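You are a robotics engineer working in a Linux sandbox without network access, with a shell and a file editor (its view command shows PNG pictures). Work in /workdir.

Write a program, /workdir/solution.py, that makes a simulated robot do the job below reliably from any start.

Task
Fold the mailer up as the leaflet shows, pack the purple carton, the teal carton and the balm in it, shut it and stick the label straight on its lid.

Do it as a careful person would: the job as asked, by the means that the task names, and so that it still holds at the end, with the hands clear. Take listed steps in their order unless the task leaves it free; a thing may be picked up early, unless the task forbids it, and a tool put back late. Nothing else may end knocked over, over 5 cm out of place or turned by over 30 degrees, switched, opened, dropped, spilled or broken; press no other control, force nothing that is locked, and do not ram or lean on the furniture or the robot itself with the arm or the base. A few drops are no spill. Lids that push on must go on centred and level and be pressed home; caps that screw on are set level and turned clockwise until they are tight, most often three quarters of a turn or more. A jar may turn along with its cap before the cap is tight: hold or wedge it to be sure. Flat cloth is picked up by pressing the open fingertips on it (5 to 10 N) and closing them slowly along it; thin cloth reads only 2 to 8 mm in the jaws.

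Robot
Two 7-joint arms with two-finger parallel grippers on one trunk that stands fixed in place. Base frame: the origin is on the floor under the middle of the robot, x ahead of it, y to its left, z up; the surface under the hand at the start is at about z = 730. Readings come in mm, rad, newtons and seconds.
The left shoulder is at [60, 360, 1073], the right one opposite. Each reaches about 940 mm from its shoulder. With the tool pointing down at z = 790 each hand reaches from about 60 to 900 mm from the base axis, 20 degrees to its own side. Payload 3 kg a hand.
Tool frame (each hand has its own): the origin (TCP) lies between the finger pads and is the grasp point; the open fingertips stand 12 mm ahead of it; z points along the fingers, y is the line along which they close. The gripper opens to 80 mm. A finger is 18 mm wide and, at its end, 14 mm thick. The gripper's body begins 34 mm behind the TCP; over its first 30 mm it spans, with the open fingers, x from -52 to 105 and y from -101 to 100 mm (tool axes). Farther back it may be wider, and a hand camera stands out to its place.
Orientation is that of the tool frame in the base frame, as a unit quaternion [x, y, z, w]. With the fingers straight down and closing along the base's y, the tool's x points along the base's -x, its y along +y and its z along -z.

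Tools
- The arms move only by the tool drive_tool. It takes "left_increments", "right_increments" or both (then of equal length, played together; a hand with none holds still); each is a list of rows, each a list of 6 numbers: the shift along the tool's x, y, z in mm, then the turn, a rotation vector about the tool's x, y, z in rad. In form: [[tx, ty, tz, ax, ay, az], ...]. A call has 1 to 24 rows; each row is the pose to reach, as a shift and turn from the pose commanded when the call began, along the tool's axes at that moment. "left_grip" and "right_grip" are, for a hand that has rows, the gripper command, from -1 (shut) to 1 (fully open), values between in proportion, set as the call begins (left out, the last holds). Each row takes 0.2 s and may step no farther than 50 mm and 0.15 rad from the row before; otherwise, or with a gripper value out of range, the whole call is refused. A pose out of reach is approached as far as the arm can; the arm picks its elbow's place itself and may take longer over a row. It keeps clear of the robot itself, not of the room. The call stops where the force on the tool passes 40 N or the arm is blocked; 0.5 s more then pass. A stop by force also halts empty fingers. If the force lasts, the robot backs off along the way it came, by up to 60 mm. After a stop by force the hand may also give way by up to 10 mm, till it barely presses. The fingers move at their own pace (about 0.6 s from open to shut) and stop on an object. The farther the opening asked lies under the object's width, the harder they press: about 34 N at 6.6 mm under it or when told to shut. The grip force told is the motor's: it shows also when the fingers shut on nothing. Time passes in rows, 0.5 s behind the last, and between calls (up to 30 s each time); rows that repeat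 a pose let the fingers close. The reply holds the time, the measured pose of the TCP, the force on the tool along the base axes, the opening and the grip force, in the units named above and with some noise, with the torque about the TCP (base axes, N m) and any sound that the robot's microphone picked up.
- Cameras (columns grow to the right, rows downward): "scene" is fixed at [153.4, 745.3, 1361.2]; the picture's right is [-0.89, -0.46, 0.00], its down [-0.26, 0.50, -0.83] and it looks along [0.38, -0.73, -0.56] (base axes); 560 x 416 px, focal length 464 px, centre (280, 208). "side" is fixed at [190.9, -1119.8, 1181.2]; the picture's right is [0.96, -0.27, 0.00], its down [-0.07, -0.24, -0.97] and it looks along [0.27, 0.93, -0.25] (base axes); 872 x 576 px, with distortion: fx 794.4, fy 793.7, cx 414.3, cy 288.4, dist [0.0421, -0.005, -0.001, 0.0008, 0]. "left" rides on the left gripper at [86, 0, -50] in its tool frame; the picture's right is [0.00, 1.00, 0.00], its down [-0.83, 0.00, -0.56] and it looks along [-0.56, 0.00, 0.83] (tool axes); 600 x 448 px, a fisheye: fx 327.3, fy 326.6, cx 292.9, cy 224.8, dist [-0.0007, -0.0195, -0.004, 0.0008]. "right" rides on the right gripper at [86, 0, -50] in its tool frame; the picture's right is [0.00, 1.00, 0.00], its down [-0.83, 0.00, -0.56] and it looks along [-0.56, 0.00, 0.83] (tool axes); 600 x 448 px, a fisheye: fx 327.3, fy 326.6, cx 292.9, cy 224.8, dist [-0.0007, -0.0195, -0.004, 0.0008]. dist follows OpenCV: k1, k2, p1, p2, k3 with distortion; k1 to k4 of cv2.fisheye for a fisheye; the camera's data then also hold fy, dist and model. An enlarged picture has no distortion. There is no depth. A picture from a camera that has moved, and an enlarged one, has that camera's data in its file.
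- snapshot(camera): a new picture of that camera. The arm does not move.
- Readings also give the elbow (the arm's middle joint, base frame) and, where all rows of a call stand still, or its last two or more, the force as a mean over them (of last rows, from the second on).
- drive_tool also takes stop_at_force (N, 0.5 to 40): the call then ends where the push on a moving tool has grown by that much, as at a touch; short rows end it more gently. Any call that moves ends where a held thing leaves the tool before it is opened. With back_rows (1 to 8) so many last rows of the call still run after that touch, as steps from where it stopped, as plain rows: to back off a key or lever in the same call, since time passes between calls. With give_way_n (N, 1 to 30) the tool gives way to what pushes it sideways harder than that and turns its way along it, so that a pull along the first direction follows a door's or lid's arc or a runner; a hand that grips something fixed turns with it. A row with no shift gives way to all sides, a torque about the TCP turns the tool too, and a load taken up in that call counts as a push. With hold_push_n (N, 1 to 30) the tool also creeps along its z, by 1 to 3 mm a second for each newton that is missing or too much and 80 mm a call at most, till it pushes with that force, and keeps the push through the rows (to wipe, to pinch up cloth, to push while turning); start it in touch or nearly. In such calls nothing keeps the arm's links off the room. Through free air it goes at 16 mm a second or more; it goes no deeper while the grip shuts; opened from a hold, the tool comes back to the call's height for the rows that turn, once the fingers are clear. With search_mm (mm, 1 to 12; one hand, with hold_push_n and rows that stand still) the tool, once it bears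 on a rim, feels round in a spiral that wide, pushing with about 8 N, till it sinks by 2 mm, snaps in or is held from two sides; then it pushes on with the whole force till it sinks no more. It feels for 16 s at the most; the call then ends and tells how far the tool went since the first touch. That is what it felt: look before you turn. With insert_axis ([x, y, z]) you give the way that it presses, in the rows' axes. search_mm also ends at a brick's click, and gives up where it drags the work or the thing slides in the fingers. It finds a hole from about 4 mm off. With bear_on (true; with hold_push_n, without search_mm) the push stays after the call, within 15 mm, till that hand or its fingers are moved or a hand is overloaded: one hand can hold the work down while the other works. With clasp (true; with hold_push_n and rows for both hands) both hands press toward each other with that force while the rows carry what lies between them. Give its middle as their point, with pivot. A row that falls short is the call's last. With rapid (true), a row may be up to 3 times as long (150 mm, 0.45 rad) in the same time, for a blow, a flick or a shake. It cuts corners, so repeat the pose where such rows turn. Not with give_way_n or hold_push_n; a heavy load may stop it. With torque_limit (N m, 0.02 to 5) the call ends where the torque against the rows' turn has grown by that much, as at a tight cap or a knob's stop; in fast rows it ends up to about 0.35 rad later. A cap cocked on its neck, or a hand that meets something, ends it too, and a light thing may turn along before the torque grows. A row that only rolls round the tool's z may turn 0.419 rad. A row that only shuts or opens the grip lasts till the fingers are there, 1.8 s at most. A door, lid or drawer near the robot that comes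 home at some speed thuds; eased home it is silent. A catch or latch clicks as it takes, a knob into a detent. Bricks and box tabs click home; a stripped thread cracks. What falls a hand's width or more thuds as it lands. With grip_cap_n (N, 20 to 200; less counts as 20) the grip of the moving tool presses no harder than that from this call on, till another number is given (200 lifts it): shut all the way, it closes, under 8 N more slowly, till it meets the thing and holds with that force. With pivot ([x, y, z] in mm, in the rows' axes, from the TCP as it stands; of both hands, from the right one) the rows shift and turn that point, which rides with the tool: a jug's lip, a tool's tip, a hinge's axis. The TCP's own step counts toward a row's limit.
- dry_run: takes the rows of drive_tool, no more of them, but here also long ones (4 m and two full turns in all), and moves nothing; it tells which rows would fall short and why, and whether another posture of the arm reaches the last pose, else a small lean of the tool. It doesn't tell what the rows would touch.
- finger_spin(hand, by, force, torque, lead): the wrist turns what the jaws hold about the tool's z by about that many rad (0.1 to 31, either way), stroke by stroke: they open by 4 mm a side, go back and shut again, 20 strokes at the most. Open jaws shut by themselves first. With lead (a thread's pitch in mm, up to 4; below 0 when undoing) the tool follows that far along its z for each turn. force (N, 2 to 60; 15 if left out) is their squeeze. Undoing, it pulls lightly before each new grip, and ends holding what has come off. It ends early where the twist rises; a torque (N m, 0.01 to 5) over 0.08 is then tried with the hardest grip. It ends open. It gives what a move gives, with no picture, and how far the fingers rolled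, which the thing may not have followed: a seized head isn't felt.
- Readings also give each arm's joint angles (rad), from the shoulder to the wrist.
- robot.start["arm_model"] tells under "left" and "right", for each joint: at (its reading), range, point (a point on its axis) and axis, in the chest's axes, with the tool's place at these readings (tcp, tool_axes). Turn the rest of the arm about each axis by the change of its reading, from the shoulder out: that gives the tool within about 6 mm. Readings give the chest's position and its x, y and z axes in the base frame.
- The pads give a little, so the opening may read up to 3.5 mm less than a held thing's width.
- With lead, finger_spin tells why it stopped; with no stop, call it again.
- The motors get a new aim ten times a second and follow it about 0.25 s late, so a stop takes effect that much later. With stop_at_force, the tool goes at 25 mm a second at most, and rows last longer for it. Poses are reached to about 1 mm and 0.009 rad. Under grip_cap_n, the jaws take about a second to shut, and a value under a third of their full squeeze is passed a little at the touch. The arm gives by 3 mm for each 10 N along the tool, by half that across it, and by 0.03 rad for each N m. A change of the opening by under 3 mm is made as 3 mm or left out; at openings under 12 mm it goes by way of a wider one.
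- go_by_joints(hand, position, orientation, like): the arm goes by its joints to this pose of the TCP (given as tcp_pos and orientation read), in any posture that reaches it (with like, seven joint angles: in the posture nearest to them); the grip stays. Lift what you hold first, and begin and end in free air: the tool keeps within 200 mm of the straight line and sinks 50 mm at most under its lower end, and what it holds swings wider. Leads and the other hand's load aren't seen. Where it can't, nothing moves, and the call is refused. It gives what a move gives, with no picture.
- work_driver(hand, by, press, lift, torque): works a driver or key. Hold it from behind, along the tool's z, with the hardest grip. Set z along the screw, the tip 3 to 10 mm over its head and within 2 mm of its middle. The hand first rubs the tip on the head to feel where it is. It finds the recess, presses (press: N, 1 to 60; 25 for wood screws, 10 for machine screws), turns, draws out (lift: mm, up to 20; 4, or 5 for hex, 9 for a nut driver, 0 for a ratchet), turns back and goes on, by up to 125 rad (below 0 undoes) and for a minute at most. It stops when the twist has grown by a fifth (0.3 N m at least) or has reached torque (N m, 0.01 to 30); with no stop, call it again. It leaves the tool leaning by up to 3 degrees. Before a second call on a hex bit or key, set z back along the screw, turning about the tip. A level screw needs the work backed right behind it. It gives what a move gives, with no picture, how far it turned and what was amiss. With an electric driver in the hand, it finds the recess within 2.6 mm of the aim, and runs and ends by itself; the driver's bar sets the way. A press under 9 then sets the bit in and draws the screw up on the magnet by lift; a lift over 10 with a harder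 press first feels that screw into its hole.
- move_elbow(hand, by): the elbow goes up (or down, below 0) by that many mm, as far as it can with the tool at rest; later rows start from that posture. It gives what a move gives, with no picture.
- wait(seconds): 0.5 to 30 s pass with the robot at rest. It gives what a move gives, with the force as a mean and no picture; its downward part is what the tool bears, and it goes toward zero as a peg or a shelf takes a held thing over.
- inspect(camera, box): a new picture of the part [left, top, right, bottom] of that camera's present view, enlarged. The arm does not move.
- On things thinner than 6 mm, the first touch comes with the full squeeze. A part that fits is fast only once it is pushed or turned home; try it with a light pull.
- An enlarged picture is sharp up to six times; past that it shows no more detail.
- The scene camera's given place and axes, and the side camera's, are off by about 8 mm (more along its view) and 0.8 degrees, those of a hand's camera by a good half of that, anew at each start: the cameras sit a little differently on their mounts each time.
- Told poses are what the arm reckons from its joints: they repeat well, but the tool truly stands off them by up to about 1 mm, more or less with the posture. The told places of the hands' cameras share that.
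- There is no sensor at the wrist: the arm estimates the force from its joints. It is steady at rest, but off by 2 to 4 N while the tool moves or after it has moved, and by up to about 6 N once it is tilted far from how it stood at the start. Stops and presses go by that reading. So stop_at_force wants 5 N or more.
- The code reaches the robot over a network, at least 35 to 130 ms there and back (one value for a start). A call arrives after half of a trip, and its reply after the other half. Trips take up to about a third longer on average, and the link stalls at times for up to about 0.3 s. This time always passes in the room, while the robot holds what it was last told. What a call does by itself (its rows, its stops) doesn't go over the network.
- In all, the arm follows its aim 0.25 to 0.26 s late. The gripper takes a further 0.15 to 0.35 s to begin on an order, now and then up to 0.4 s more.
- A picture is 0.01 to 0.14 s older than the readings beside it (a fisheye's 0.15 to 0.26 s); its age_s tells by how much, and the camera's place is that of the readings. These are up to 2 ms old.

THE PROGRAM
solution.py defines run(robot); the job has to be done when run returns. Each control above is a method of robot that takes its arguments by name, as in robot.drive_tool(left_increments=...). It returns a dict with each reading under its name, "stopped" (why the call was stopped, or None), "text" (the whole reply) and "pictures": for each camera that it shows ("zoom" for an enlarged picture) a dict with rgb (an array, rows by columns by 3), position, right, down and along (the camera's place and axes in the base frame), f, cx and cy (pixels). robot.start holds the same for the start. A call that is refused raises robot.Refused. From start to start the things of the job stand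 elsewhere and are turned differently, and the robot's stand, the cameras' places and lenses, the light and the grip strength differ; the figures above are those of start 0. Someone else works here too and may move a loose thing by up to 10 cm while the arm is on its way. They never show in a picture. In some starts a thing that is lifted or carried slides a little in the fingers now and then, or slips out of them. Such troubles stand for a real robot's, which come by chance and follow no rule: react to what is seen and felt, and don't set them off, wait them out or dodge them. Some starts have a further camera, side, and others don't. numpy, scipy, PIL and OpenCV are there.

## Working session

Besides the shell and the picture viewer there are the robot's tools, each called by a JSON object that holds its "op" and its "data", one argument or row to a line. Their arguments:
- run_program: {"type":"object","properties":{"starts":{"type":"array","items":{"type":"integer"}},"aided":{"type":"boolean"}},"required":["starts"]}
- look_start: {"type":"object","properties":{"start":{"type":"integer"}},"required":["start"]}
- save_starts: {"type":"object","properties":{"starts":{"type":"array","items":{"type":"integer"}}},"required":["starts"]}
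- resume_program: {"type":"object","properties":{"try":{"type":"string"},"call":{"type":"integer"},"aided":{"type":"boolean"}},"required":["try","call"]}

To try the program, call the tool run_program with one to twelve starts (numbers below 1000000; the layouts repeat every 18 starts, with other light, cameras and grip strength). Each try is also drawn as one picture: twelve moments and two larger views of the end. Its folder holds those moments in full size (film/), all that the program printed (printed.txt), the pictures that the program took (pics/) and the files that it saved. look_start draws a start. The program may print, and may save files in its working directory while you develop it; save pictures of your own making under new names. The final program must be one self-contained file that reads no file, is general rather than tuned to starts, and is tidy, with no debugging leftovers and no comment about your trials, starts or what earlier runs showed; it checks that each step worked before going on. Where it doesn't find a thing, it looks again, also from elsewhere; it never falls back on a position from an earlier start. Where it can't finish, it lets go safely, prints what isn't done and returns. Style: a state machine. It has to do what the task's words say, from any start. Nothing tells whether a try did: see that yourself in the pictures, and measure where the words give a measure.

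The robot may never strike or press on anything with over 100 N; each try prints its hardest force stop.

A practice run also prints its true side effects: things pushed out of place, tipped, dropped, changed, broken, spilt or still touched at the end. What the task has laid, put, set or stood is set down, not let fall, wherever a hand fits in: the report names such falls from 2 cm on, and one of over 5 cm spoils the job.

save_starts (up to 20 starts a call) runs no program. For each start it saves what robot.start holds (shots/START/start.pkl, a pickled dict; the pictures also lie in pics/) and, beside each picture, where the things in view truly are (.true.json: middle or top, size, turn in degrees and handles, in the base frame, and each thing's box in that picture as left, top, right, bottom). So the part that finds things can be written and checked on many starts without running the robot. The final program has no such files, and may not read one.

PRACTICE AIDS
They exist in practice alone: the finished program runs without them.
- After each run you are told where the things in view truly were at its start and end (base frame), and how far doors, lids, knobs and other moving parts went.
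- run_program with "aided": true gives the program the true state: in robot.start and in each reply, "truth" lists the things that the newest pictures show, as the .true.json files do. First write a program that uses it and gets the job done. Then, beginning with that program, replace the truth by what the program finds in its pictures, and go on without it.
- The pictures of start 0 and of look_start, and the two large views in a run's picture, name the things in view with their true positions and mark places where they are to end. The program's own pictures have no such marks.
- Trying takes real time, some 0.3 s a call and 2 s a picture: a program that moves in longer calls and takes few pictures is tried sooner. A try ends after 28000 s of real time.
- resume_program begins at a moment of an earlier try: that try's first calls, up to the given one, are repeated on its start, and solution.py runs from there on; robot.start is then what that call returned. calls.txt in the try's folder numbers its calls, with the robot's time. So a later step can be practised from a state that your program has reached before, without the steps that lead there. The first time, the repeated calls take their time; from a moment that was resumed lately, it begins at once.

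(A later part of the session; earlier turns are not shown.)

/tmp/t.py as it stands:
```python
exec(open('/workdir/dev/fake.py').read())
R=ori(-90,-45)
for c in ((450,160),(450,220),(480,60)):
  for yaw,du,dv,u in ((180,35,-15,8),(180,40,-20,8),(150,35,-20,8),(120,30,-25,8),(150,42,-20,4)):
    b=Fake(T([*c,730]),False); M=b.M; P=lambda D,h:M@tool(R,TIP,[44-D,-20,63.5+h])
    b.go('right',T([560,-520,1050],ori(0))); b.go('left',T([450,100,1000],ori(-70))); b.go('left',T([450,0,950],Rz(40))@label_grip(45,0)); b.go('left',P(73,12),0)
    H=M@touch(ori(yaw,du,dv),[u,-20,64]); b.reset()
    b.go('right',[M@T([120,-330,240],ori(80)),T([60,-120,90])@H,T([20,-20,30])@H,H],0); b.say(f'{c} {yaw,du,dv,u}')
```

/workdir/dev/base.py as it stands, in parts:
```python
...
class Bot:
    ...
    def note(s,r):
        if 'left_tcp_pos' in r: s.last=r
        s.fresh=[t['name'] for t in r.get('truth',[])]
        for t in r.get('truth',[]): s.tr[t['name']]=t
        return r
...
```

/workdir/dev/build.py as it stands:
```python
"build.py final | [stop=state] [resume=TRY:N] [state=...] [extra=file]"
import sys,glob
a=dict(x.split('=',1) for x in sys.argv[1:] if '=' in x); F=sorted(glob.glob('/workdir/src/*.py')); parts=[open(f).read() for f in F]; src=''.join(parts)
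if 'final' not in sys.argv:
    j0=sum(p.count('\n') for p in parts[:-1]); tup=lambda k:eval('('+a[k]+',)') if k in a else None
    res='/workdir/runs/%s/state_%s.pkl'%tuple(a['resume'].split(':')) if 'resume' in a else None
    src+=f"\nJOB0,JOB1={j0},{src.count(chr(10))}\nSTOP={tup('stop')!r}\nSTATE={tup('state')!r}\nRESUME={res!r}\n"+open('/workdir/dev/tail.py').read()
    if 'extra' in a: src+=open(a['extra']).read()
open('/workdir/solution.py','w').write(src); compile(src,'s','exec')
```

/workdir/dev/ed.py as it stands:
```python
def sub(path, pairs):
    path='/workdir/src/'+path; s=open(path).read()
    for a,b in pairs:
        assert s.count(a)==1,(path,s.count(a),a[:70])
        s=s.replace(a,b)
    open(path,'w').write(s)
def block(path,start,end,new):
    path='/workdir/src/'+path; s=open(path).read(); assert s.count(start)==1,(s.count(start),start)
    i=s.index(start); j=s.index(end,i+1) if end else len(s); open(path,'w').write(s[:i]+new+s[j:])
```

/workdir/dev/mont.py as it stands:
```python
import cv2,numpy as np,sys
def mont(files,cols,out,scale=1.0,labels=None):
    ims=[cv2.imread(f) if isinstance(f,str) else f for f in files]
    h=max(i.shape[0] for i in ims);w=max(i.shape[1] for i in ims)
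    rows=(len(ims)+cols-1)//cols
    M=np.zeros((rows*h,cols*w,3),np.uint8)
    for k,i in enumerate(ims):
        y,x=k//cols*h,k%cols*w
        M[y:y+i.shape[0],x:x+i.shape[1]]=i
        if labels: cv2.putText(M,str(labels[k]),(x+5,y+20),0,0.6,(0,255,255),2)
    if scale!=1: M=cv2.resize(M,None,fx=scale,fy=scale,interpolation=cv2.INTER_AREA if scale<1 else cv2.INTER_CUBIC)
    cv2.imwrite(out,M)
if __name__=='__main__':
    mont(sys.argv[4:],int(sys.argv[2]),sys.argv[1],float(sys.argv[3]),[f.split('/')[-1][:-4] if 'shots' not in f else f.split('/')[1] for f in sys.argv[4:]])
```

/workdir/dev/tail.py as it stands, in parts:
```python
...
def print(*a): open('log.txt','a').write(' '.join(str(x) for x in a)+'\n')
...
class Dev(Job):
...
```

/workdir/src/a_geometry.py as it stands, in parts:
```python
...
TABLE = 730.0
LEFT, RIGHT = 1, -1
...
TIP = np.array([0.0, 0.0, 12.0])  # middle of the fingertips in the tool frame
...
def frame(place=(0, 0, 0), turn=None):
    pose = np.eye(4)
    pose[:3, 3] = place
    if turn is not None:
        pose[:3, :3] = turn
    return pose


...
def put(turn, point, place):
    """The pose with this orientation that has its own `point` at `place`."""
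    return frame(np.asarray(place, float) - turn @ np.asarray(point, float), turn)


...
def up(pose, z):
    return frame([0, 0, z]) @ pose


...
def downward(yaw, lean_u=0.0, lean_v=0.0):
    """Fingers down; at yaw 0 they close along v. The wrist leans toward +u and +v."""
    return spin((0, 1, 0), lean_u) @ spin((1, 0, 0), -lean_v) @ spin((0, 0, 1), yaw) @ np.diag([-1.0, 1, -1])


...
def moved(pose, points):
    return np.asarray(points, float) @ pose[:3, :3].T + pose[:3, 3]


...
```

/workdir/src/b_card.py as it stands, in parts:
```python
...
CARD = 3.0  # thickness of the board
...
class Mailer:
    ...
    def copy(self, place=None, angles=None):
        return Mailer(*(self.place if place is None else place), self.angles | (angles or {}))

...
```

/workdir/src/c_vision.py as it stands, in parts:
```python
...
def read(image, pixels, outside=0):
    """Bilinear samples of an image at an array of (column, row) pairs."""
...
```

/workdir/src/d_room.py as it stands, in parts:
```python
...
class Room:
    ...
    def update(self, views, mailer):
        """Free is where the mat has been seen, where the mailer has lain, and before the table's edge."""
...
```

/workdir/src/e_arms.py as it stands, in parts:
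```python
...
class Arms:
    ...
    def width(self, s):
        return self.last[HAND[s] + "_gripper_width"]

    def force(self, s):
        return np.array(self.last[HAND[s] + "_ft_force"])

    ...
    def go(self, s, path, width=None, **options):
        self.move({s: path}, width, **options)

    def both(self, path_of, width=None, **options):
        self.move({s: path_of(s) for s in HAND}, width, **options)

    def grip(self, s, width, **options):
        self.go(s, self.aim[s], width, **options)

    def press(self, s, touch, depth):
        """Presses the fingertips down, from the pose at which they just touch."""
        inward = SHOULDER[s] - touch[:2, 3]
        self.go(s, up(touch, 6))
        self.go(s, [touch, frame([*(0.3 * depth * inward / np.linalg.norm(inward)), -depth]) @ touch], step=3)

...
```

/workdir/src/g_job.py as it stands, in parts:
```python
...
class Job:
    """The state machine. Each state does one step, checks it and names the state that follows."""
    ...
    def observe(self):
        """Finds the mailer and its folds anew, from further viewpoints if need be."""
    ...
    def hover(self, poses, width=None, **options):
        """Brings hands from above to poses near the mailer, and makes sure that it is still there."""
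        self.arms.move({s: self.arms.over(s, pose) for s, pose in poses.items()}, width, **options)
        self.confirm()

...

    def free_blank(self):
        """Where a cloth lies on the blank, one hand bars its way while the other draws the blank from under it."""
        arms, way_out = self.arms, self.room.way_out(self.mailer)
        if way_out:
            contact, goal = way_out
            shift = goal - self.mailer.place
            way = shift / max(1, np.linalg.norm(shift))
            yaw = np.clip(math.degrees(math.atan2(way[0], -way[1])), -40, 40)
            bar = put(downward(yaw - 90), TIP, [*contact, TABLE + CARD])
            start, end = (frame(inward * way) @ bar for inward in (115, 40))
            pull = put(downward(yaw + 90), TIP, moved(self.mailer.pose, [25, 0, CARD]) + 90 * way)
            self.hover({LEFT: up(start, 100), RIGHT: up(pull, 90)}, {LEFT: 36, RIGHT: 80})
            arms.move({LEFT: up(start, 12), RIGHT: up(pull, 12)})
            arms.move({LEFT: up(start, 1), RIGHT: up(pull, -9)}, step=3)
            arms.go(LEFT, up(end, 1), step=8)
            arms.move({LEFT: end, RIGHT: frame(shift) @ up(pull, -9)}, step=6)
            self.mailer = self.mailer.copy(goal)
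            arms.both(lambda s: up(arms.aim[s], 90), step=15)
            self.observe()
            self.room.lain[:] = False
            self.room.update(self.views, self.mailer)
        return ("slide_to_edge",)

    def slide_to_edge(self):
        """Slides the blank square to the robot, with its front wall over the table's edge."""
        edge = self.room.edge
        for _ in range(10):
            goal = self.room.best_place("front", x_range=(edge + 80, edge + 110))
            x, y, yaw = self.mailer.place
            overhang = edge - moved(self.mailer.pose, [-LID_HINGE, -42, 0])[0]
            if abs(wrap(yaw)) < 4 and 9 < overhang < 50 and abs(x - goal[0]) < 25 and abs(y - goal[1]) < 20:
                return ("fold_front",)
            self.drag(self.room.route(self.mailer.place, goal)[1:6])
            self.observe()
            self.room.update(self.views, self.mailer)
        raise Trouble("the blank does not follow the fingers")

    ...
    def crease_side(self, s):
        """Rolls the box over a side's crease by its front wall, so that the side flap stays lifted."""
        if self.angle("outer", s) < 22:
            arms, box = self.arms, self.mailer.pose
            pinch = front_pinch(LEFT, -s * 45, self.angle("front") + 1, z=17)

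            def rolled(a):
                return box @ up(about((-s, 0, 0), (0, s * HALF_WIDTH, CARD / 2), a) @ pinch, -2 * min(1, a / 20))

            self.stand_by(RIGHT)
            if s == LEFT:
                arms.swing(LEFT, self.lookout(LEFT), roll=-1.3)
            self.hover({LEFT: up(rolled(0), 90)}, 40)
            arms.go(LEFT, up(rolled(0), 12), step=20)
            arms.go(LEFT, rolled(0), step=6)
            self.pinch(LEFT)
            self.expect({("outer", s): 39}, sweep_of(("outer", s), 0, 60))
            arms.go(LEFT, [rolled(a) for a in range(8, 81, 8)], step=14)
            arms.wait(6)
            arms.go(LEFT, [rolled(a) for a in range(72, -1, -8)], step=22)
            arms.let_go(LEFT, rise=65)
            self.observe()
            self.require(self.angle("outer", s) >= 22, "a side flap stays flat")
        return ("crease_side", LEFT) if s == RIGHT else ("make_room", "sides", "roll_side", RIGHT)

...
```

```bash
cd /workdir && cat dev/tail.py; cat dev/log.sh; cat dev/shots.py; ls runs/083_start4 runs/083_start4/pics | head -60; cat /tmp/e.py
```

```text
# ================= practice harness
import pickle,time,inspect,traceback
np.set_printoptions(suppress=True,linewidth=220,formatter={'float_kind':lambda x:'%.1f'%x})
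_T0=time.time()
def print(*a): open('log.txt','a').write(' '.join(str(x) for x in a)+'\n')
def detail(*a): open('moves.txt','a').write(' '.join(str(x) for x in a)+'\n')
TN={'front':'front wall','back':'back wall','lid':'lid','tuck':'tuck flap'}; SH={'front':'F','back':'B','lid':'L','tuck':'T'}
for _s in HAND:
    for _e in WALL: TN['ear',_s,_e]=f'{HAND[_s]} {WALL[_e]} ear'; SH['ear',_s,_e]=HAND[_s][0]+WALL[_e][0]+'e'
    for _k,_n in(('wing','lid wing'),('outer','outer wall'),('top','wall top'),('inner','inner wall')): TN[_k,_s]=f'{HAND[_s]} {_n}'; SH[_k,_s]=HAND[_s][0]+_k[0]
KNOWN=['t','chest position','chest axes']+[h+x for h in HAND.values() for x in ('_tcp_pos','_orientation','_ft_force','_wrist_torque','_gripper_width','_gripper_force','_joint angles','_elbow'," joints allow a turn about the tool's z of")]
class Spy:
    def __init__(s,r,n): s.r=r; s.start=r.start; s.Refused=r.Refused; s.n=n; s.tr={}; s.when={}; s.t=r.start['t']; s.job=None; s.pics=[]
    def __getattr__(s,k):
        def f(**a):
            r=getattr(s.r,k)(**a); s.n+=1; s.t=r.get('t',s.t)
            if k in('snapshot','inspect'):
                for t in r.get('truth',[]): s.tr[t['name']]=t; s.when[t['name']]=s.n
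            elif s.job:
                fr=[x for x in inspect.stack(0) if x.lineno>JOB0 and x.lineno<JOB1 and x.function not in('hover','<lambda>','pinch','step','run')]
                I=inv(s.job.mailer.pose) if s.job.mailer else np.eye(4); o=''
                for h in HAND:
                    if HAND[h]+'_increments' in a or a.get('hand')==HAND[h]:
                        P=frame(r[HAND[h]+'_tcp_pos'],Rotation.from_quat(r[HAND[h]+'_orientation']).as_matrix())
                        o+=f" {HAND[h][0].upper()}{np.round(moved(I@P,TIP)).astype(int)} F{np.round(I[:3,:3]@r[HAND[h]+'_ft_force']).astype(int)} w{r[HAND[h]+'_gripper_width']:.1f}"; q=r[HAND[h]+'_joint angles']
                        if max(abs(q[0]),abs(q[2]))>1.9 or k=='go_by_joints': o+=f' q{[round(x,2) for x in q]}'
                txt=[l[:160] for l in r['text'].split('\n') if l.split(':')[0] not in KNOWN and 'stops so far' not in l and 'ruth' not in l and 'mean force' not in l and l.strip()]
                detail(s.n,'%.0f'%s.t,fr[0].function if fr else '',fr[0].lineno-JOB0 if fr else 0,re.sub(r'\s+',' ',o).replace('[ ','['),*txt)
                if txt and k!='wait' and(r['stopped'] or 'heard' in r['text'] or 'reach' in r['text'] or 'leant' in r['text']): print('   !',s.n,fr[0].function if fr else '',fr[0].lineno-JOB0 if fr else 0,*txt)
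            return r
        return f
class Dev(Job):
    KEEP=('mounts','unsure')
    def save(s,state):
        d=dict(state=state,n=s.robot.n,mounts=s.mounts,unsure=s.unsure,aim=s.arms.aim,arms=(s.arms.aimed_width,s.arms.carrying),goods=[{k:v for k,v in g.__dict__.items() if k!='likeness'} for g in s.goods],mailer=s.mailer and (s.mailer.place,s.mailer.angles),room=s.room and {k:v for k,v in s.room.__dict__.items() if k!='plan'},last={k:v for k,v in s.arms.last.items() if k not in('pictures','truth')},
               extra={k:v for k,v in s.__dict__.items() if k not in('robot','arms','mounts','unsure','mailer','room','goods','views','in_hand')})
        pickle.dump(d,open(f'state_{s.robot.n}.pkl','wb'))
    def load(s,d):
        s.mounts=d['mounts']; s.unsure=d['unsure']; s.arms.aim=d['aim']; s.arms.last=d['last']; s.__dict__.update(d.get('extra',{}))
        if 'arms' in d:
            s.arms.aimed_width,s.arms.carrying=d['arms']
            for g,x in zip(s.goods,d['goods']): g.__dict__.update(x)
        if d['mailer']: s.mailer=Mailer(*d['mailer'][0],d['mailer'][1])
        if d['room']: s.room=Room(0,0); s.room.__dict__.update(d['room'])
    def shot(s):
        for c in('scene','side'):
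            try: s.robot.snapshot(camera=c)
            except s.robot.Refused: pass
    def step(s,state):
        if STOP and state[:len(STOP)]==STOP: return None
        s.save(state); print(f'[{s.robot.n} {s.robot.t:.0f}s/{time.time()-_T0:.0f}]',*state)
        try: return Job.step(s,state)
        except Trouble: s.shot(); print('   shot',s.robot.n); raise
    def pictures(s,sides=(LEFT,RIGHT)):
        V=Job.pictures(s,sides); n=s.robot.n
        pickle.dump(dict(sides=sides,hands={k:(s.arms.pose(k),s.arms.width(k)) for k in HAND},mounts=s.mounts,unsure=s.unsure,mailer=s.mailer and (s.mailer.place,s.mailer.angles),truth={k:v for k,v in s.robot.tr.items() if s.robot.when[k]>n-len(sides)}),open(f'look_{n}.pkl','wb'))
        return V
    def report(s,tag,fit):
        tr=s.robot.tr; m=fit.mailer; o=f'   {tag} {s.robot.n} {m.place} s{fit.share:.2f} d{fit.doubt:.1f}'
        if 'mailer' in tr:
            t=tr['mailer']; e=m.place-[*t['centre'][:2],t['yaw']+90]; e[2]=wrap(e[2]); o+=f' err{e}'+(f" TILT{t['tilt']}" if t.get('tilt') else '')
        for k,a in m.angles.items():
            n='mailer '+TN[k]; t=tr[n]['now'] if n in tr and s.robot.when[n]>s.robot.n-2 else None
            if (abs(a)>3 or abs(t or 0)>3) and (k in s.fresh or t is not None and abs(a-t)>7): o+=f' {SH[k]}={a:.0f}'+(f'/{t:.0f}' if t is not None else '')
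        print(re.sub(r'(?<=\S) +',' ',o).replace('[ ','['))
    def locate(s,views):
        s.fresh={k for c in s.unsure for k in c[0]}; fit=Job.locate(s,views); s.report('see',fit); return fit
    def survey(s):
        r=Job.survey(s); tr=s.robot.tr
        print('   edge %.1f'%s.room.edge,'label',s.room.label,'blank',s.mailer.place,tr.get('mailer',{}).get('centre'),tr.get('mailer',{}).get('yaw',0)+90,s.mounts[1],s.mounts[-1]); return r
    def packed(s,g):
        r=Job.packed(s,g); t=s.robot.tr.get(g.name)
        print('   packed',g.name,r,'%.2f'%g.score,t and (moved(inv(s.mailer.pose),t['centre']),t['yaw'],t['tilt'])); return r
    def grasp(s,g):
        t=s.robot.tr.get(g.name)
        if t: detail('   grasp',g.name,'%.2f'%g.score,g.top,g.place-[*t['centre'][:2],t['yaw']],t['centre'])
        return Job.grasp(s,g)
    def stuck_label(s):
        try: p=Job.stuck_label(s); print('   stuck',moved(inv(s.mailer.pose),[*p[:2],0])[:2],'%.1f'%wrap(p[2]-s.mailer.place[2])); return p
        finally: print('   contrast %.2f'%s.label_contrast)
    def tt(s,tag,*names,cam='scene'):
        s.robot.snapshot(camera=cam); tr=s.robot.tr; t=tr['mailer']
        print('  ',tag,s.robot.n,moved(inv(s.mailer.pose),t['centre']),'yaw',t['yaw']+90,'tilt',t['tilt'],*[f"{SH[k]}={tr.get('mailer '+TN[k],{}).get('now')}" for k in names],*[(s.mailer.pose[:3,:3].T@s.arms.force(h)).astype(int) for h in HAND],s.arms.last['left_gripper_force'])
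def run(robot):
    d=pickle.load(open(RESUME,'rb')) if RESUME else None
    spy=Spy(robot,d['n'] if d else 0); job=Dev(spy); spy.job=job
    try:
        if d: job.load(d)
        job.run((STATE or d['state']) if d else ('survey',))
    except Exception: print(traceback.format_exc())
    job.save(None); job.shot(); t=spy.tr.get('label')
    if t and job.mailer and t['centre'][2]<802: print('   label',moved(inv(job.mailer.pose),t['centre']),'turn',wrap(t['yaw']+90-job.mailer.place[2]),t.get('tilt'),t.get('foot_top_z'))
    tw=[[v['centre'] for v in t if 'towel' in v['name']] for t in(robot.start.get('truth',[]),spy.tr.values())]; print('   towel',*tw)
    print(f'END [{spy.n} {spy.t:.0f}s/{time.time()-_T0:.0f}]')
#!/usr/bin/env python
"brief log: states folded into one line, with troubles, stops and results"
import sys,glob,re
for d in sorted(glob.glob(f'/workdir/runs/{sys.argv[1]}*' if '_' not in sys.argv[1] else f'/workdir/runs/{sys.argv[1]}')):
    o='== '+d.split('/')[-1]+' '; last=''
    for l in open(d+'/log.txt').read().split('\n'):
        if l.startswith('['): w=l[1:].split(); last=f"{w[0]}:{w[2]}{w[3] if len(w)==4 else ''} "; o+=last*('-v' in sys.argv); continue
        if re.match(r'   (see|shot|edge|contrast)|.*packed.*True|.*the arm was stopped|.*click, click$|.*free_blank.*as much as|$',l): continue
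        for a,b in(('the force on the tool passed its limit at','F'),(r' \(the readings are.*',''),(', approached as far as the arm can',''),('stopped in ','')): l=re.sub(a,b,l)
        o+=('\n' if re.match(r'   !|\w+:',l) else ' | ')+('' if '-v' in sys.argv else last)+l.strip()[:150]; last=''
    print(o)
"shots.py run:call,call ... : montage of pictures by call number"
exec(open('/workdir/dev/t.py').read())
ims=[];L=[];cols=3;k=1
for spec in sys.argv[1:]:
    if spec[0]=='c': cols=int(spec[1:]); continue
    if spec[0]=='k': k=float(spec[1:]); continue
    run,ns=spec.split(':'); P=picmap(run)
    for n in ns.split(','):
        if int(n) not in P: continue
        im=cv2.imread(P[int(n)])
        if 'side' in P[int(n)]: im=im[20:468,130:730]
        ims.append(im); L.append(f'{run[4:]} {n}')
mont(ims,cols,'v/a.png',k,L)
runs/083_start4:
calls.txt
film
film.png
log.txt
look_103.pkl
look_12.pkl
look_16.pkl
look_21.pkl
look_34.pkl
look_39.pkl
look_4.pkl
look_47.pkl
look_51.pkl
look_62.pkl
look_66.pkl
look_75.pkl
look_79.pkl
look_8.pkl
look_89.pkl
look_93.pkl
moves.txt
pics
printed.txt
solution.py
state_0.pkl
state_103.pkl
state_16.pkl
state_35.pkl

runs/083_start4/pics:
000_left.json
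000_left.png
000_right.json
000_right.png
000_scene.json
000_scene.png
000_side.json
000_side.png
003_left.json
003_left.png
004_right.json
004_right.png
008_left.json
008_left.png
009_right.json
009_right.png
012_left.json
012_left.png
014_right.json
014_right.png
017_left.json
017_left.png
018_right.json
018_right.png
019_scene.json
019_scene.png
023_left.json
023_left.png
024_right.json
_fb=Job.free_blank
def towel(s):
    s.robot.snapshot(camera='scene'); print('   towel',s.robot.n,s.robot.tr.get('pink towel',{}).get('centre'))
def fb(s):
    towel(s); print('   way',s.mailer.place,s.room.way_out(s.mailer)); r=_fb(s); towel(s); print('   way',s.room.way_out(s.mailer)); return r
Dev.free_blank=fb
```

{"op": "look_start", "data": {
  "start": 4
}}

```text
t: 0.0
left_tcp_pos: [468.8, 240.6, 1027.9]
left_orientation: [-0.001, 1.0, 0.0, 0.0]
left_ft_force: [0.0, 0.0, 0.0]
left_wrist_torque: [0.0, 0.0, 0.0]
left_gripper_width: 80.0
left_gripper_force: 0.0
left_joint angles: [0.14, -0.316, 0.141, 2.525, 0.056, 0.929, 0.243]
left_elbow: [38.0, 351.0, 1399.0]
right_tcp_pos: [501.0, -168.6, 992.2]
right_orientation: [0.0, 1.0, 0.0, 0.0]
right_ft_force: [0.0, 0.0, 0.0]
right_wrist_torque: [0.0, 0.0, 0.0]
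right_gripper_width: 80.0
right_gripper_force: 0.0
right_joint angles: [0.319, -0.094, 0.091, 2.4, 0.012, 0.836, 0.4]
right_elbow: [107.0, -337.0, 1394.7]
chest position: [0.0, -0.1, 1073.0]
chest axes: [[1.0, 0.0004, 0.0], [-0.0004, 1.0, 0.0], [0.0, 0.0, 1.0]]
pictures: runs/084_start4/pics/000_scene.png, runs/084_start4/pics/000_right.png, runs/084_start4/pics/000_left.png, runs/084_start4/pics/000_side.png
```

```bash
cd /workdir && cat dev/t.py; cat runs/083_start4/log.txt | head -20; cat runs/083_start11/log.txt | head; python dev/shots.py 083_start4:3,7,11,15 083_start11:3,7,11,15 c4 k.8
```

```text
import glob,pickle,sys,time
sys.path.insert(0,'/workdir/dev')
for _f in sorted(glob.glob('/workdir/src/*.py')): exec(compile(open(_f).read(),_f,'exec'))
from mont import mont
np.set_printoptions(suppress=True,linewidth=200,precision=1)
def survey(s,which=range(8)):
    D=pickle.load(open(f'/workdir/data/s{s}.pkl','rb')); mounts={1:np.zeros(6),-1:np.zeros(6)}
    V=[]
    for i in which:
        d=D[i]; side=1 if d['hand']=='left' else -1; o=D[i^1]
        V.append(View(d['pic'],side,{side:(d['pose'],80),-side:(o['pose'],80)},mounts))
    tr={}
    for d in D: tr.update(d['truth'])
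    return V,tr
def draw(view,mailer=None,k=1):
    im=np.clip(view.rgb[:,:,::-1],0,255).astype(np.uint8).copy()
    im[view.clear<.5]//=2
    im[(view.clear<.5),0]+=40
    im=cv2.resize(im,None,fx=k,fy=k,interpolation=cv2.INTER_CUBIC)
    if mailer:
        names,points,normals,offset,found=rim_matches(view,mailer,2)
        for p,f in zip(view.project(points),found):
            cv2.circle(im,tuple(int(x) for x in (p+.5)*k),1,(0,255,0) if f else (255,0,0),-1)
    return im
import json,os
from PIL import Image
def picfiles(run):
    return sorted(glob.glob(f'/workdir/runs/{run}/pics/*.png'),key=lambda f:int(os.path.basename(f).split('_')[0]))
def looks(run): return sorted(int(f.split('_')[-1][:-4]) for f in glob.glob(f'/workdir/runs/{run}/look_*.pkl'))
def picmap(run):
    calls=[int(l.split()[0]) for l in open(f'/workdir/runs/{run}/calls.txt') if 'snapshot' in l or 'inspect' in l]
    F=[f for f in picfiles(run) if not os.path.basename(f).startswith('000')]
    return dict(zip(calls[::-1],F[::-1]))
def loadlook(run,n,mounts=None):
    d=pickle.load(open(f'/workdir/runs/{run}/look_{n}.pkl','rb')); V=[]; P=picmap(run)
    for i,s in enumerate(d['sides']):
        f=P[n-len(d['sides'])+1+i]; j=json.load(open(f[:-3]+'json')); j['rgb']=np.array(Image.open(f).convert('RGB'))
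        V.append(View(j,s,d['hands'],mounts or d['mounts'])); V[-1].file=f
    return V,d
def mailer_of(d): return Mailer(*d['mailer'][0],d['mailer'][1])
[0 0s/0] survey
   edge 247.1 label [395.3 -142.2 -22.2] blank [451.6 217.9 107.9] [452.0, 220.0, 732.0] 108.0 [-1.5 -0.7 2.6 0.2 0.3 0.3] [2.7 0.4 -2.3 0.1 0.4 0.5]
[16 14s/18] free_blank
   towel 17 [511.0, 536.0, 754.0]
   way [451.6 217.9 107.9] (array([503.0, 481.2]), array([430.0, 105.0, 107.9]))
   ! 24 free_blank 209 stopped in row 2 (right hand): the force on the tool passed its limit at 40 N (the readings are from after the stop); the commanded pose is now the measured one
   see 34 [450.1 199.9 108.3] s0.96 d0.3 err[-0.9 -2.1 0.3]
   towel 35 [511.0, 532.0, 753.0]
   way (array([502.5, 462.1]), array([425.0, 105.0, 108.3]))
[35 40s/108] slide_to_edge
   see 47 [439.3 144.2 80.6] s0.91 d0.3 err[-0.7 -1.8 0.6]
   see 62 [427.1 150.9 55.2] s0.82 d0.3 err[-0.9 -1.1 0.2]
   see 75 [409.9 169.4 29.0] s0.86 d0.3 err[-0.1 -1.6 0.0]
   see 89 [362.5 176.5 8.2] s0.84 d0.3 err[-0.5 -1.5 0.2]
   see 103 [355.2 179.9 2.6] s0.86 d0.3 err[-0.8 -1.1 -0.4]
   towel [] [[608.0, 435.0, 747.0]]
END [105 131s/341]
[0 0s/0] survey
   edge 246.0 label [354.0 -220.0 18.8] blank [454.4 212.6 -7.6] [455.0, 212.0, 732.0] -8.0 [-0.7 1.5 6.3 -0.1 0.6 0.6] [3.3 -2.2 -5.1 0.5 -0.3 -0.3]
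[16 14s/19] free_blank
   towel 17 [509.0, 485.0, 753.0]
   way [454.4 212.6 -7.6] (array([508.4, 439.3]), array([390.0, 125.0, -7.6]))
   ! 24 free_blank 209 stopped in row 7 (right hand): the force on the tool passed its limit at 40 N (the readings are from after the stop); the commanded pose is now the measured one
   ! 27 free_blank 209 stopped in row 3 (right hand): the force on the tool passed its limit at 56 N (the readings are from after the stop); the commanded pose is now the measured one
   ! 29 free_blank 209 stopped in row 4 (right hand): the force on the tool passed its limit at 49 N (the readings are from after the stop); the commanded pose is now the measured one
   shot 31
free_blank: the arm was stopped: stopped in row 4 (right hand): the force on the tool passed its limit at 49 N (the readings are from after the stop); the commanded pose is now the measured one
```

View /workdir/v/a.png

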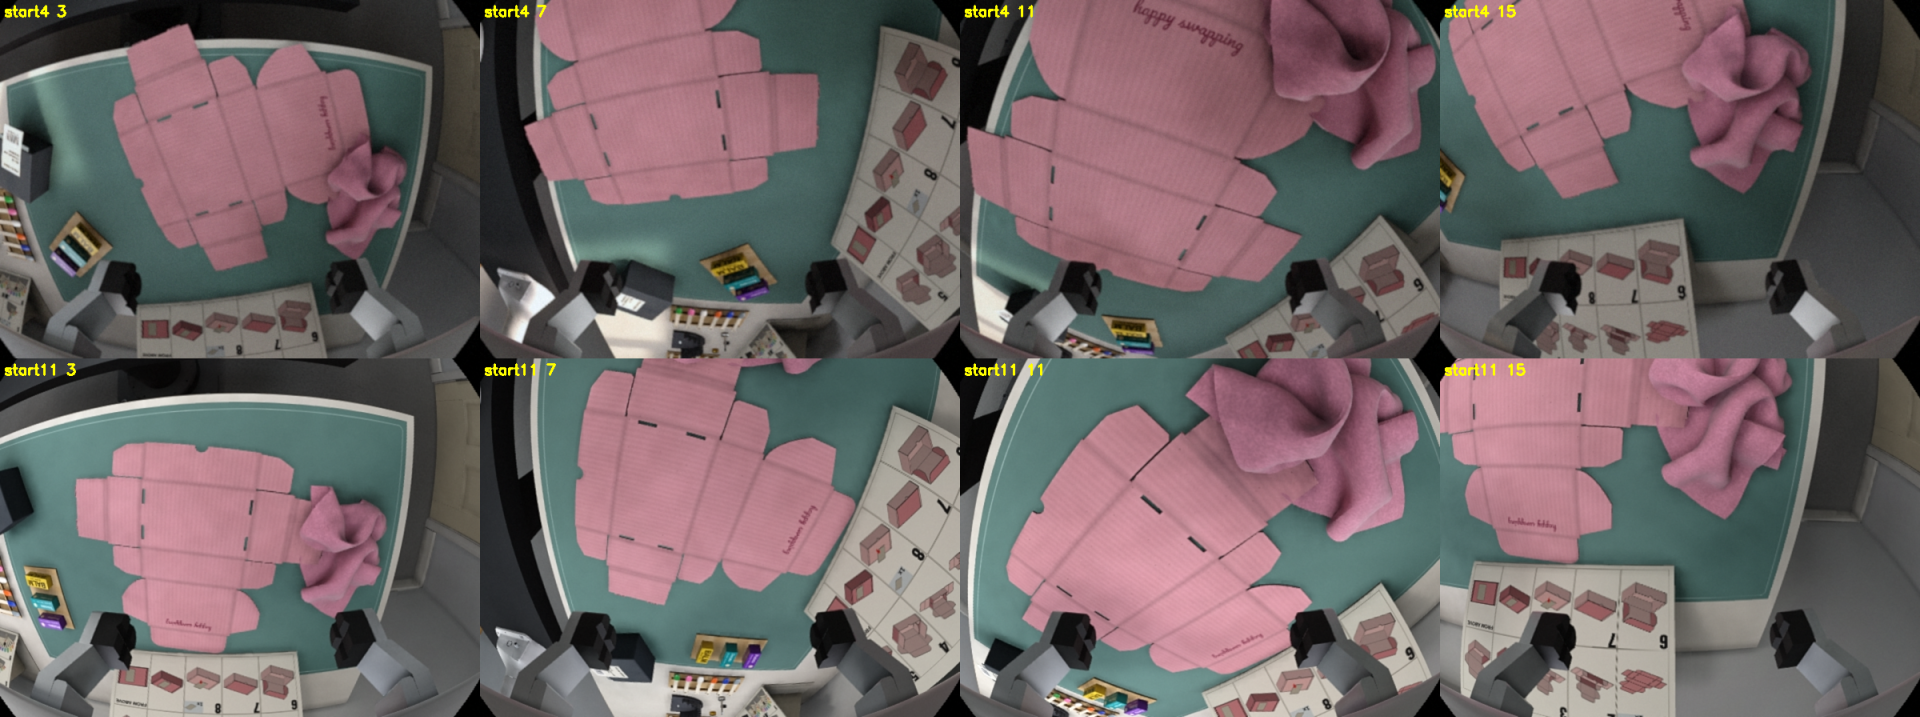

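```bash
cd /workdir && cat > /tmp/p.py <<'EOF'
exec(open('dev/ed.py').read())
block('src/g_job.py','    def free_blank(self):','    def slide_to_edge(self):','''    def free_blank(self):
        """Where a cloth lies on the blank, one hand holds it aside while the other draws the blank away."""
        arms, way_out = self.arms, self.room.way_out(self.mailer)
        if way_out:
            contact, goal = way_out
            shift = goal - self.mailer.place
            way = shift / max(1, np.linalg.norm(shift))
            yaw = np.clip(math.degrees(math.atan2(way[0], -way[1])), -40, 40)
            pinch = frame(25 * way) @ put(downward(yaw - 90), TIP, [*contact, TABLE + 10])
            hold = put(downward(yaw + 90), TIP, moved(self.mailer.pose, [45, 0, CARD]) + 60 * way)
            self.hover({LEFT: up(pinch, 100), RIGHT: up(hold, 90)}, 80)
            arms.press(RIGHT, hold, 6)
            arms.go(LEFT, pinch, step=8)
            arms.grip(LEFT, 0)
            self.note('pinched')
            arms.go(LEFT, up(frame(-85 * way) @ pinch, 12), step=5)
            self.note('pulled')
            arms.go(RIGHT, [up(hold, -3), frame(shift) @ up(hold, -3)], step=6)
            self.mailer = self.mailer.copy(goal)
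            self.note('dragged')
            arms.go(LEFT, up(pinch, 2), step=10)
            arms.grip(LEFT, 80)
            arms.both(lambda s: up(arms.aim[s], 90), step=15)
            self.observe()
            self.room.lain[:] = False
            self.room.update(self.views, self.mailer)
        return ("slide_to_edge",)

''')
sub('src/g_job.py',[('roll=-1.3','roll=-1.05')])
EOF
cat dev/ed.py; python /tmp/p.py; cat > /tmp/e.py <<'EOF'
_fb=Job.free_blank
def towel(s,tag=''):
    s.robot.snapshot(camera='scene'); s.robot.snapshot(camera='left'); s.robot.snapshot(camera='right'); print('   towel',tag,s.robot.n,s.robot.tr.get('pink towel',{}).get('centre'),s.robot.tr['mailer']['centre'],s.arms.force(1),s.arms.force(-1),s.arms.width(1))
Dev.note=towel
def fb(s):
    towel(s); print('   way',s.mailer.place,s.room.way_out(s.mailer)); r=_fb(s); towel(s); print('   way',s.room.way_out(s.mailer)); return r
Dev.free_blank=fb
EOF
python dev/build.py stop="'slide_to_edge'" extra=/tmp/e.py; grep -n "def free_blank" -A32 src/g_job.py | head -40
```

```text
def sub(path, pairs):
    path='/workdir/src/'+path; s=open(path).read()
    for a,b in pairs:
        assert s.count(a)==1,(path,s.count(a),a[:70])
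        s=s.replace(a,b)
    open(path,'w').write(s)
def block(path,start,end,new):
    path='/workdir/src/'+path; s=open(path).read(); assert s.count(start)==1,(s.count(start),start)
    i=s.index(start); j=s.index(end,i+1) if end else len(s); open(path,'w').write(s[:i]+new+s[j:])
195:    def free_blank(self):
196-        """Where a cloth lies on the blank, one hand bars its way while the other draws the blank from under it."""
197-        arms, way_out = self.arms, self.room.way_out(self.mailer)
198-        if way_out:
199-            contact, goal = way_out
200-            shift = goal - self.mailer.place
201-            way = shift / max(1, np.linalg.norm(shift))
202-            yaw = np.clip(math.degrees(math.atan2(way[0], -way[1])), -40, 40)
203-            bar = put(downward(yaw - 90), TIP, [*contact, TABLE + CARD])
204-            start, end = (frame(inward * way) @ bar for inward in (115, 40))
205-            pull = put(downward(yaw + 90), TIP, moved(self.mailer.pose, [25, 0, CARD]) + 90 * way)
206-            self.hover({LEFT: up(start, 100), RIGHT: up(pull, 90)}, {LEFT: 36, RIGHT: 80})
207-            arms.move({LEFT: up(start, 12), RIGHT: up(pull, 12)})
208-            arms.move({LEFT: up(start, 1), RIGHT: up(pull, -9)}, step=3)
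209-            arms.go(LEFT, up(end, 1), step=8)
210-            arms.move({LEFT: end, RIGHT: frame(shift) @ up(pull, -9)}, step=6)
211-            self.mailer = self.mailer.copy(goal)
212-            arms.both(lambda s: up(arms.aim[s], 90), step=15)
213-            self.observe()
214-            self.room.lain[:] = False
215-            self.room.update(self.views, self.mailer)
216-        return ("slide_to_edge",)
217-
218-    def slide_to_edge(self):
219-        """Slides the blank square to the robot, with its front wall over the table's edge."""
220-        edge = self.room.edge
221-        for _ in range(10):
222-            goal = self.room.best_place("front", x_range=(edge + 80, edge + 110))
223-            x, y, yaw = self.mailer.place
224-            overhang = edge - moved(self.mailer.pose, [-LID_HINGE, -42, 0])[0]
225-            if abs(wrap(yaw)) < 4 and 9 < overhang < 50 and abs(x - goal[0]) < 25 and abs(y - goal[1]) < 20:
226-                return ("fold_front",)
227-            self.drag(self.room.route(self.mailer.place, goal)[1:6])Traceback (most recent call last):
  File "/tmp/p.py", line 2, in <module>
    block('src/g_job.py','    def free_blank(self):','    def slide_to_edge(self):','''    def free_blank(self):
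    ~~~~~^^^^^^^^^^^^^^^^^^^^^^^^^^^^^^^^^^^^^^^^^^^^^^^^^^^^^^^^^^^^^^^^^^^^^^^^^^^^^^^^^^^^^^^^^^^^^^^^^^^^^^^
            """Where a cloth lies on the blank, one hand holds it aside while the other draws the blank away."""
            ^^^^^^^^^^^^^^^^^^^^^^^^^^^^^^^^^^^^^^^^^^^^^^^^^^^^^^^^^^^^^^^^^^^^^^^^^^^^^^^^^^^^^^^^^^^^^^^^^^^^
    ...<25 lines>...
    
    
    ''')
    ^^^^
  File "<string>", line 8, in block
FileNotFoundError: [Errno 2] No such file or directory: '/workdir/src/src/g_job.py'
```

{"op": "run_program", "data": {
  "starts": [4,11],
  "aided": true
}}

```text
start 4: the program ran to its end; ended at 40 s after 40 calls; force stops 1, the hardest at 61 N; side effects: none; picture: runs/085_start4/film.png
truly, at the start (base frame, mm): mailer middle [452.0, 220.0, 732.0], turned 18.0 degrees; purple carton middle [682.0, -126.0, 749.0], turned -138.0 degrees; mailer inside top [450.0, 223.0, 733.0], turned 18.0 degrees; teal carton middle [646.0, -82.0, 749.0], turned -140.0 degrees; balm middle [610.0, -39.0, 747.0], turned -143.0 degrees; label middle [395.0, -142.0, 805.0], turned -112.0 degrees; label feeder middle [430.0, -157.0, 767.0], turned -112.0 degrees; swatch stick middle [524.0, -318.0, 748.0], turned 89.0 degrees; swatch stick middle [558.0, -318.0, 748.0], turned 90.0 degrees; swatch stick middle [592.0, -318.0, 748.0], turned 91.0 degrees; mailer back wall middle [423.0, 308.0, 732.0], turned to 0.7 degrees (shut 90.0, open 0.0); goods board middle [646.0, -82.0, 733.0], turned -140.0 degrees; swatch stick middle [629.0, -318.0, 748.0], turned 89.0 degrees; mailer right outer wall middle [575.0, 259.0, 732.0], turned to -0.3 degrees (shut 90.0, open 0.0); mailer front wall middle [480.0, 131.0, 732.0], turned to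 -0.0 degrees (shut 90.0, open 0.0); stick rest middle [610.0, -320.0, 737.0], turned -90.0 degrees
truly, at the end (base frame, mm): mailer middle [452.0, 212.0, 732.0], turned 18.0 degrees; purple carton middle [682.0, -126.0, 749.0], turned -138.0 degrees; mailer inside top [451.0, 216.0, 734.0], turned 18.0 degrees; teal carton middle [646.0, -82.0, 749.0], turned -140.0 degrees; balm middle [610.0, -39.0, 747.0], turned -143.0 degrees; label middle [395.0, -142.0, 805.0], turned -112.0 degrees; label feeder middle [430.0, -157.0, 767.0], turned -112.0 degrees; mailer back wall middle [423.0, 301.0, 732.0], turned to 0.5 degrees (shut 90.0, open 0.0); mailer lid middle [395.0, 387.0, 734.0], turned to 1.2 degrees (shut 90.0, open 0.0); mailer right lid wing middle [499.0, 423.0, 736.0], turned to 1.4 degrees (shut 90.0, open 0.0); mailer right back ear middle [540.0, 337.0, 733.0], turned to -0.1 degrees (shut 90.0, open 0.0); mailer tuck flap middle [367.0, 471.0, 737.0], turned to 0.3 degrees (shut 90.0, open 0.0); mailer right outer wall middle [575.0, 252.0, 733.0], turned to 0.0 degrees (shut 90.0, open 0.0); mailer left lid wing middle [289.0, 354.0, 734.0], turned to -0.0 degrees (shut 90.0, open 0.0); mailer left back ear middle [307.0, 261.0, 732.0], turned to 0.6 degrees (shut 90.0, open 0.0); mailer left front ear middle [364.0, 87.0, 732.0], turned to 0.5 degrees (shut 90.0, open 0.0)
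truly, parts that move: mailer back wall turns from 90 (shut) to 0 (open) degrees: 0.7 at the start, -0 to 0.7 on the way, 0.5 at the end; mailer right outer wall turns from 90 (shut) to 0 (open) degrees: -0.3 at the start, -0.3 to 0.1 on the way, 0 at the end; mailer front wall turns from 90 (shut) to 0 (open) degrees: -0 at the start, -0.5 to -0 on the way, -0 at the end; mailer left back ear turns from 90 (shut) to 0 (open) degrees: 0 at the start, 0 to 0.6 on the way, 0.6 at the end; mailer lid turns from 90 (shut) to 0 (open) degrees: 1.2 at the start, 1.2 to 1.8 on the way, 1.2 at the end; mailer left outer wall turns from 90 (shut) to 0 (open) degrees: 0.2 at the start, 0 to 0.6 on the way, 0.6 at the end; mailer left lid wing turns from 90 (shut) to 0 (open) degrees: -0 at the start, -0 to -0 on the way, -0 at the end; mailer left wall top turns from 90 (shut) to 0 (open) degrees: -0 at the start, -0.1 to 0.1 on the way, 0 at the end

start 11: the program ran to its end; ended at 47 s after 43 calls; force stops 2, the hardest at 50 N; side effects: none; picture: runs/085_start11/film.png
truly, at the start (base frame, mm): mailer middle [455.0, 212.0, 732.0], turned -98.0 degrees; purple carton middle [692.0, -166.0, 749.0], turned -89.0 degrees; mailer inside top [459.0, 212.0, 733.0], turned -98.0 degrees; teal carton middle [635.0, -164.0, 749.0], turned -91.0 degrees; balm middle [579.0, -163.0, 747.0], turned -94.0 degrees; label middle [354.0, -224.0, 805.0], turned -71.0 degrees; label feeder middle [389.0, -211.0, 767.0], turned -71.0 degrees; swatch stick middle [524.0, -368.0, 748.0], turned 89.0 degrees; swatch stick middle [558.0, -368.0, 748.0], turned 90.0 degrees; swatch stick middle [592.0, -368.0, 748.0], turned 91.0 degrees; goods board middle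 [635.0, -164.0, 733.0], turned -91.0 degrees; swatch stick middle [629.0, -368.0, 748.0], turned 89.0 degrees; stick rest middle [610.0, -370.0, 737.0], turned -90.0 degrees; swatch stick middle [663.0, -368.0, 748.0], turned 90.0 degrees; mailer back wall middle [547.0, 200.0, 732.0], turned to -0.2 degrees (shut 90.0, open 0.0); swatch stick middle [697.0, -368.0, 748.0], turned 91.0 degrees
truly, at the end (base frame, mm): mailer middle [451.0, 212.0, 732.0], turned -100.0 degrees; purple carton middle [692.0, -166.0, 749.0], turned -89.0 degrees; mailer inside top [455.0, 211.0, 734.0], turned -100.0 degrees; teal carton middle [635.0, -164.0, 749.0], turned -91.0 degrees; balm middle [579.0, -163.0, 747.0], turned -94.0 degrees; label middle [354.0, -224.0, 805.0], turned -71.0 degrees; mailer left outer wall middle [474.0, 340.0, 734.0], turned to 1.8 degrees (shut 90.0, open 0.0); label feeder middle [389.0, -211.0, 767.0], turned -71.0 degrees; mailer left wall top middle [480.0, 374.0, 735.0], turned to 0.4 degrees (shut 90.0, open 0.0); mailer left front ear middle [382.0, 348.0, 733.0], turned to 0.0 degrees (shut 90.0, open 0.0); mailer left inner wall middle [486.0, 408.0, 737.0], turned to 0.3 degrees (shut 90.0, open 0.0); mailer right inner wall middle [416.0, 16.0, 732.0], turned to 0.2 degrees (shut 90.0, open 0.0); mailer left back ear middle [562.0, 316.0, 733.0], turned to 0.0 degrees (shut 90.0, open 0.0); mailer front wall middle [359.0, 228.0, 732.0], turned to 0.0 degrees (shut 90.0, open 0.0); mailer right wall top middle [422.0, 49.0, 732.0], turned to -0.0 degrees (shut 90.0, open 0.0); pink towel middle [513.0, 486.0, 754.0], its own corners [[564.0, 573.0, 733.0], [452.0, 499.0, 732.0], [409.0, 439.0, 733.0], [675.0, 495.0, 733.0]], 29%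 lying open
truly, parts that move: mailer back wall turns from 90 (shut) to 0 (open) degrees: -0.2 at the start, -0.2 to -0.2 on the way, -0.2 at the end; mailer front wall turns from 90 (shut) to 0 (open) degrees: 0 at the start, 0 to 0.4 on the way, 0 at the end; mailer left front ear turns from 90 (shut) to 0 (open) degrees: -0 at the start, -0 to 0.1 on the way, 0 at the end; mailer left outer wall turns from 90 (shut) to 0 (open) degrees: 1.4 at the start, 0.3 to 1.8 on the way, 1.8 at the end; mailer right inner wall turns from 90 (shut) to 0 (open) degrees: 0.1 at the start, 0.1 to 0.3 on the way, 0.2 at the end; mailer left wall top turns from 90 (shut) to 0 (open) degrees: 1.5 at the start, 0.4 to 2.7 on the way, 0.4 at the end; mailer left inner wall turns from 90 (shut) to 0 (open) degrees: 1.3 at the start, 0.3 to 2.3 on the way, 0.3 at the end; mailer right wall top turns from 90 (shut) to 0 (open) degrees: 0.1 at the start, -0.2 to 0.1 on the way, -0 at the end
```

```bash
cd /workdir && sed -i "s#'src/g_job.py'#'g_job.py'#" /tmp/p.py && python /tmp/p.py && python dev/build.py stop="'slide_to_edge'" extra=/tmp/e.py && grep -c "self.note" solution.py
```

```text
3
```

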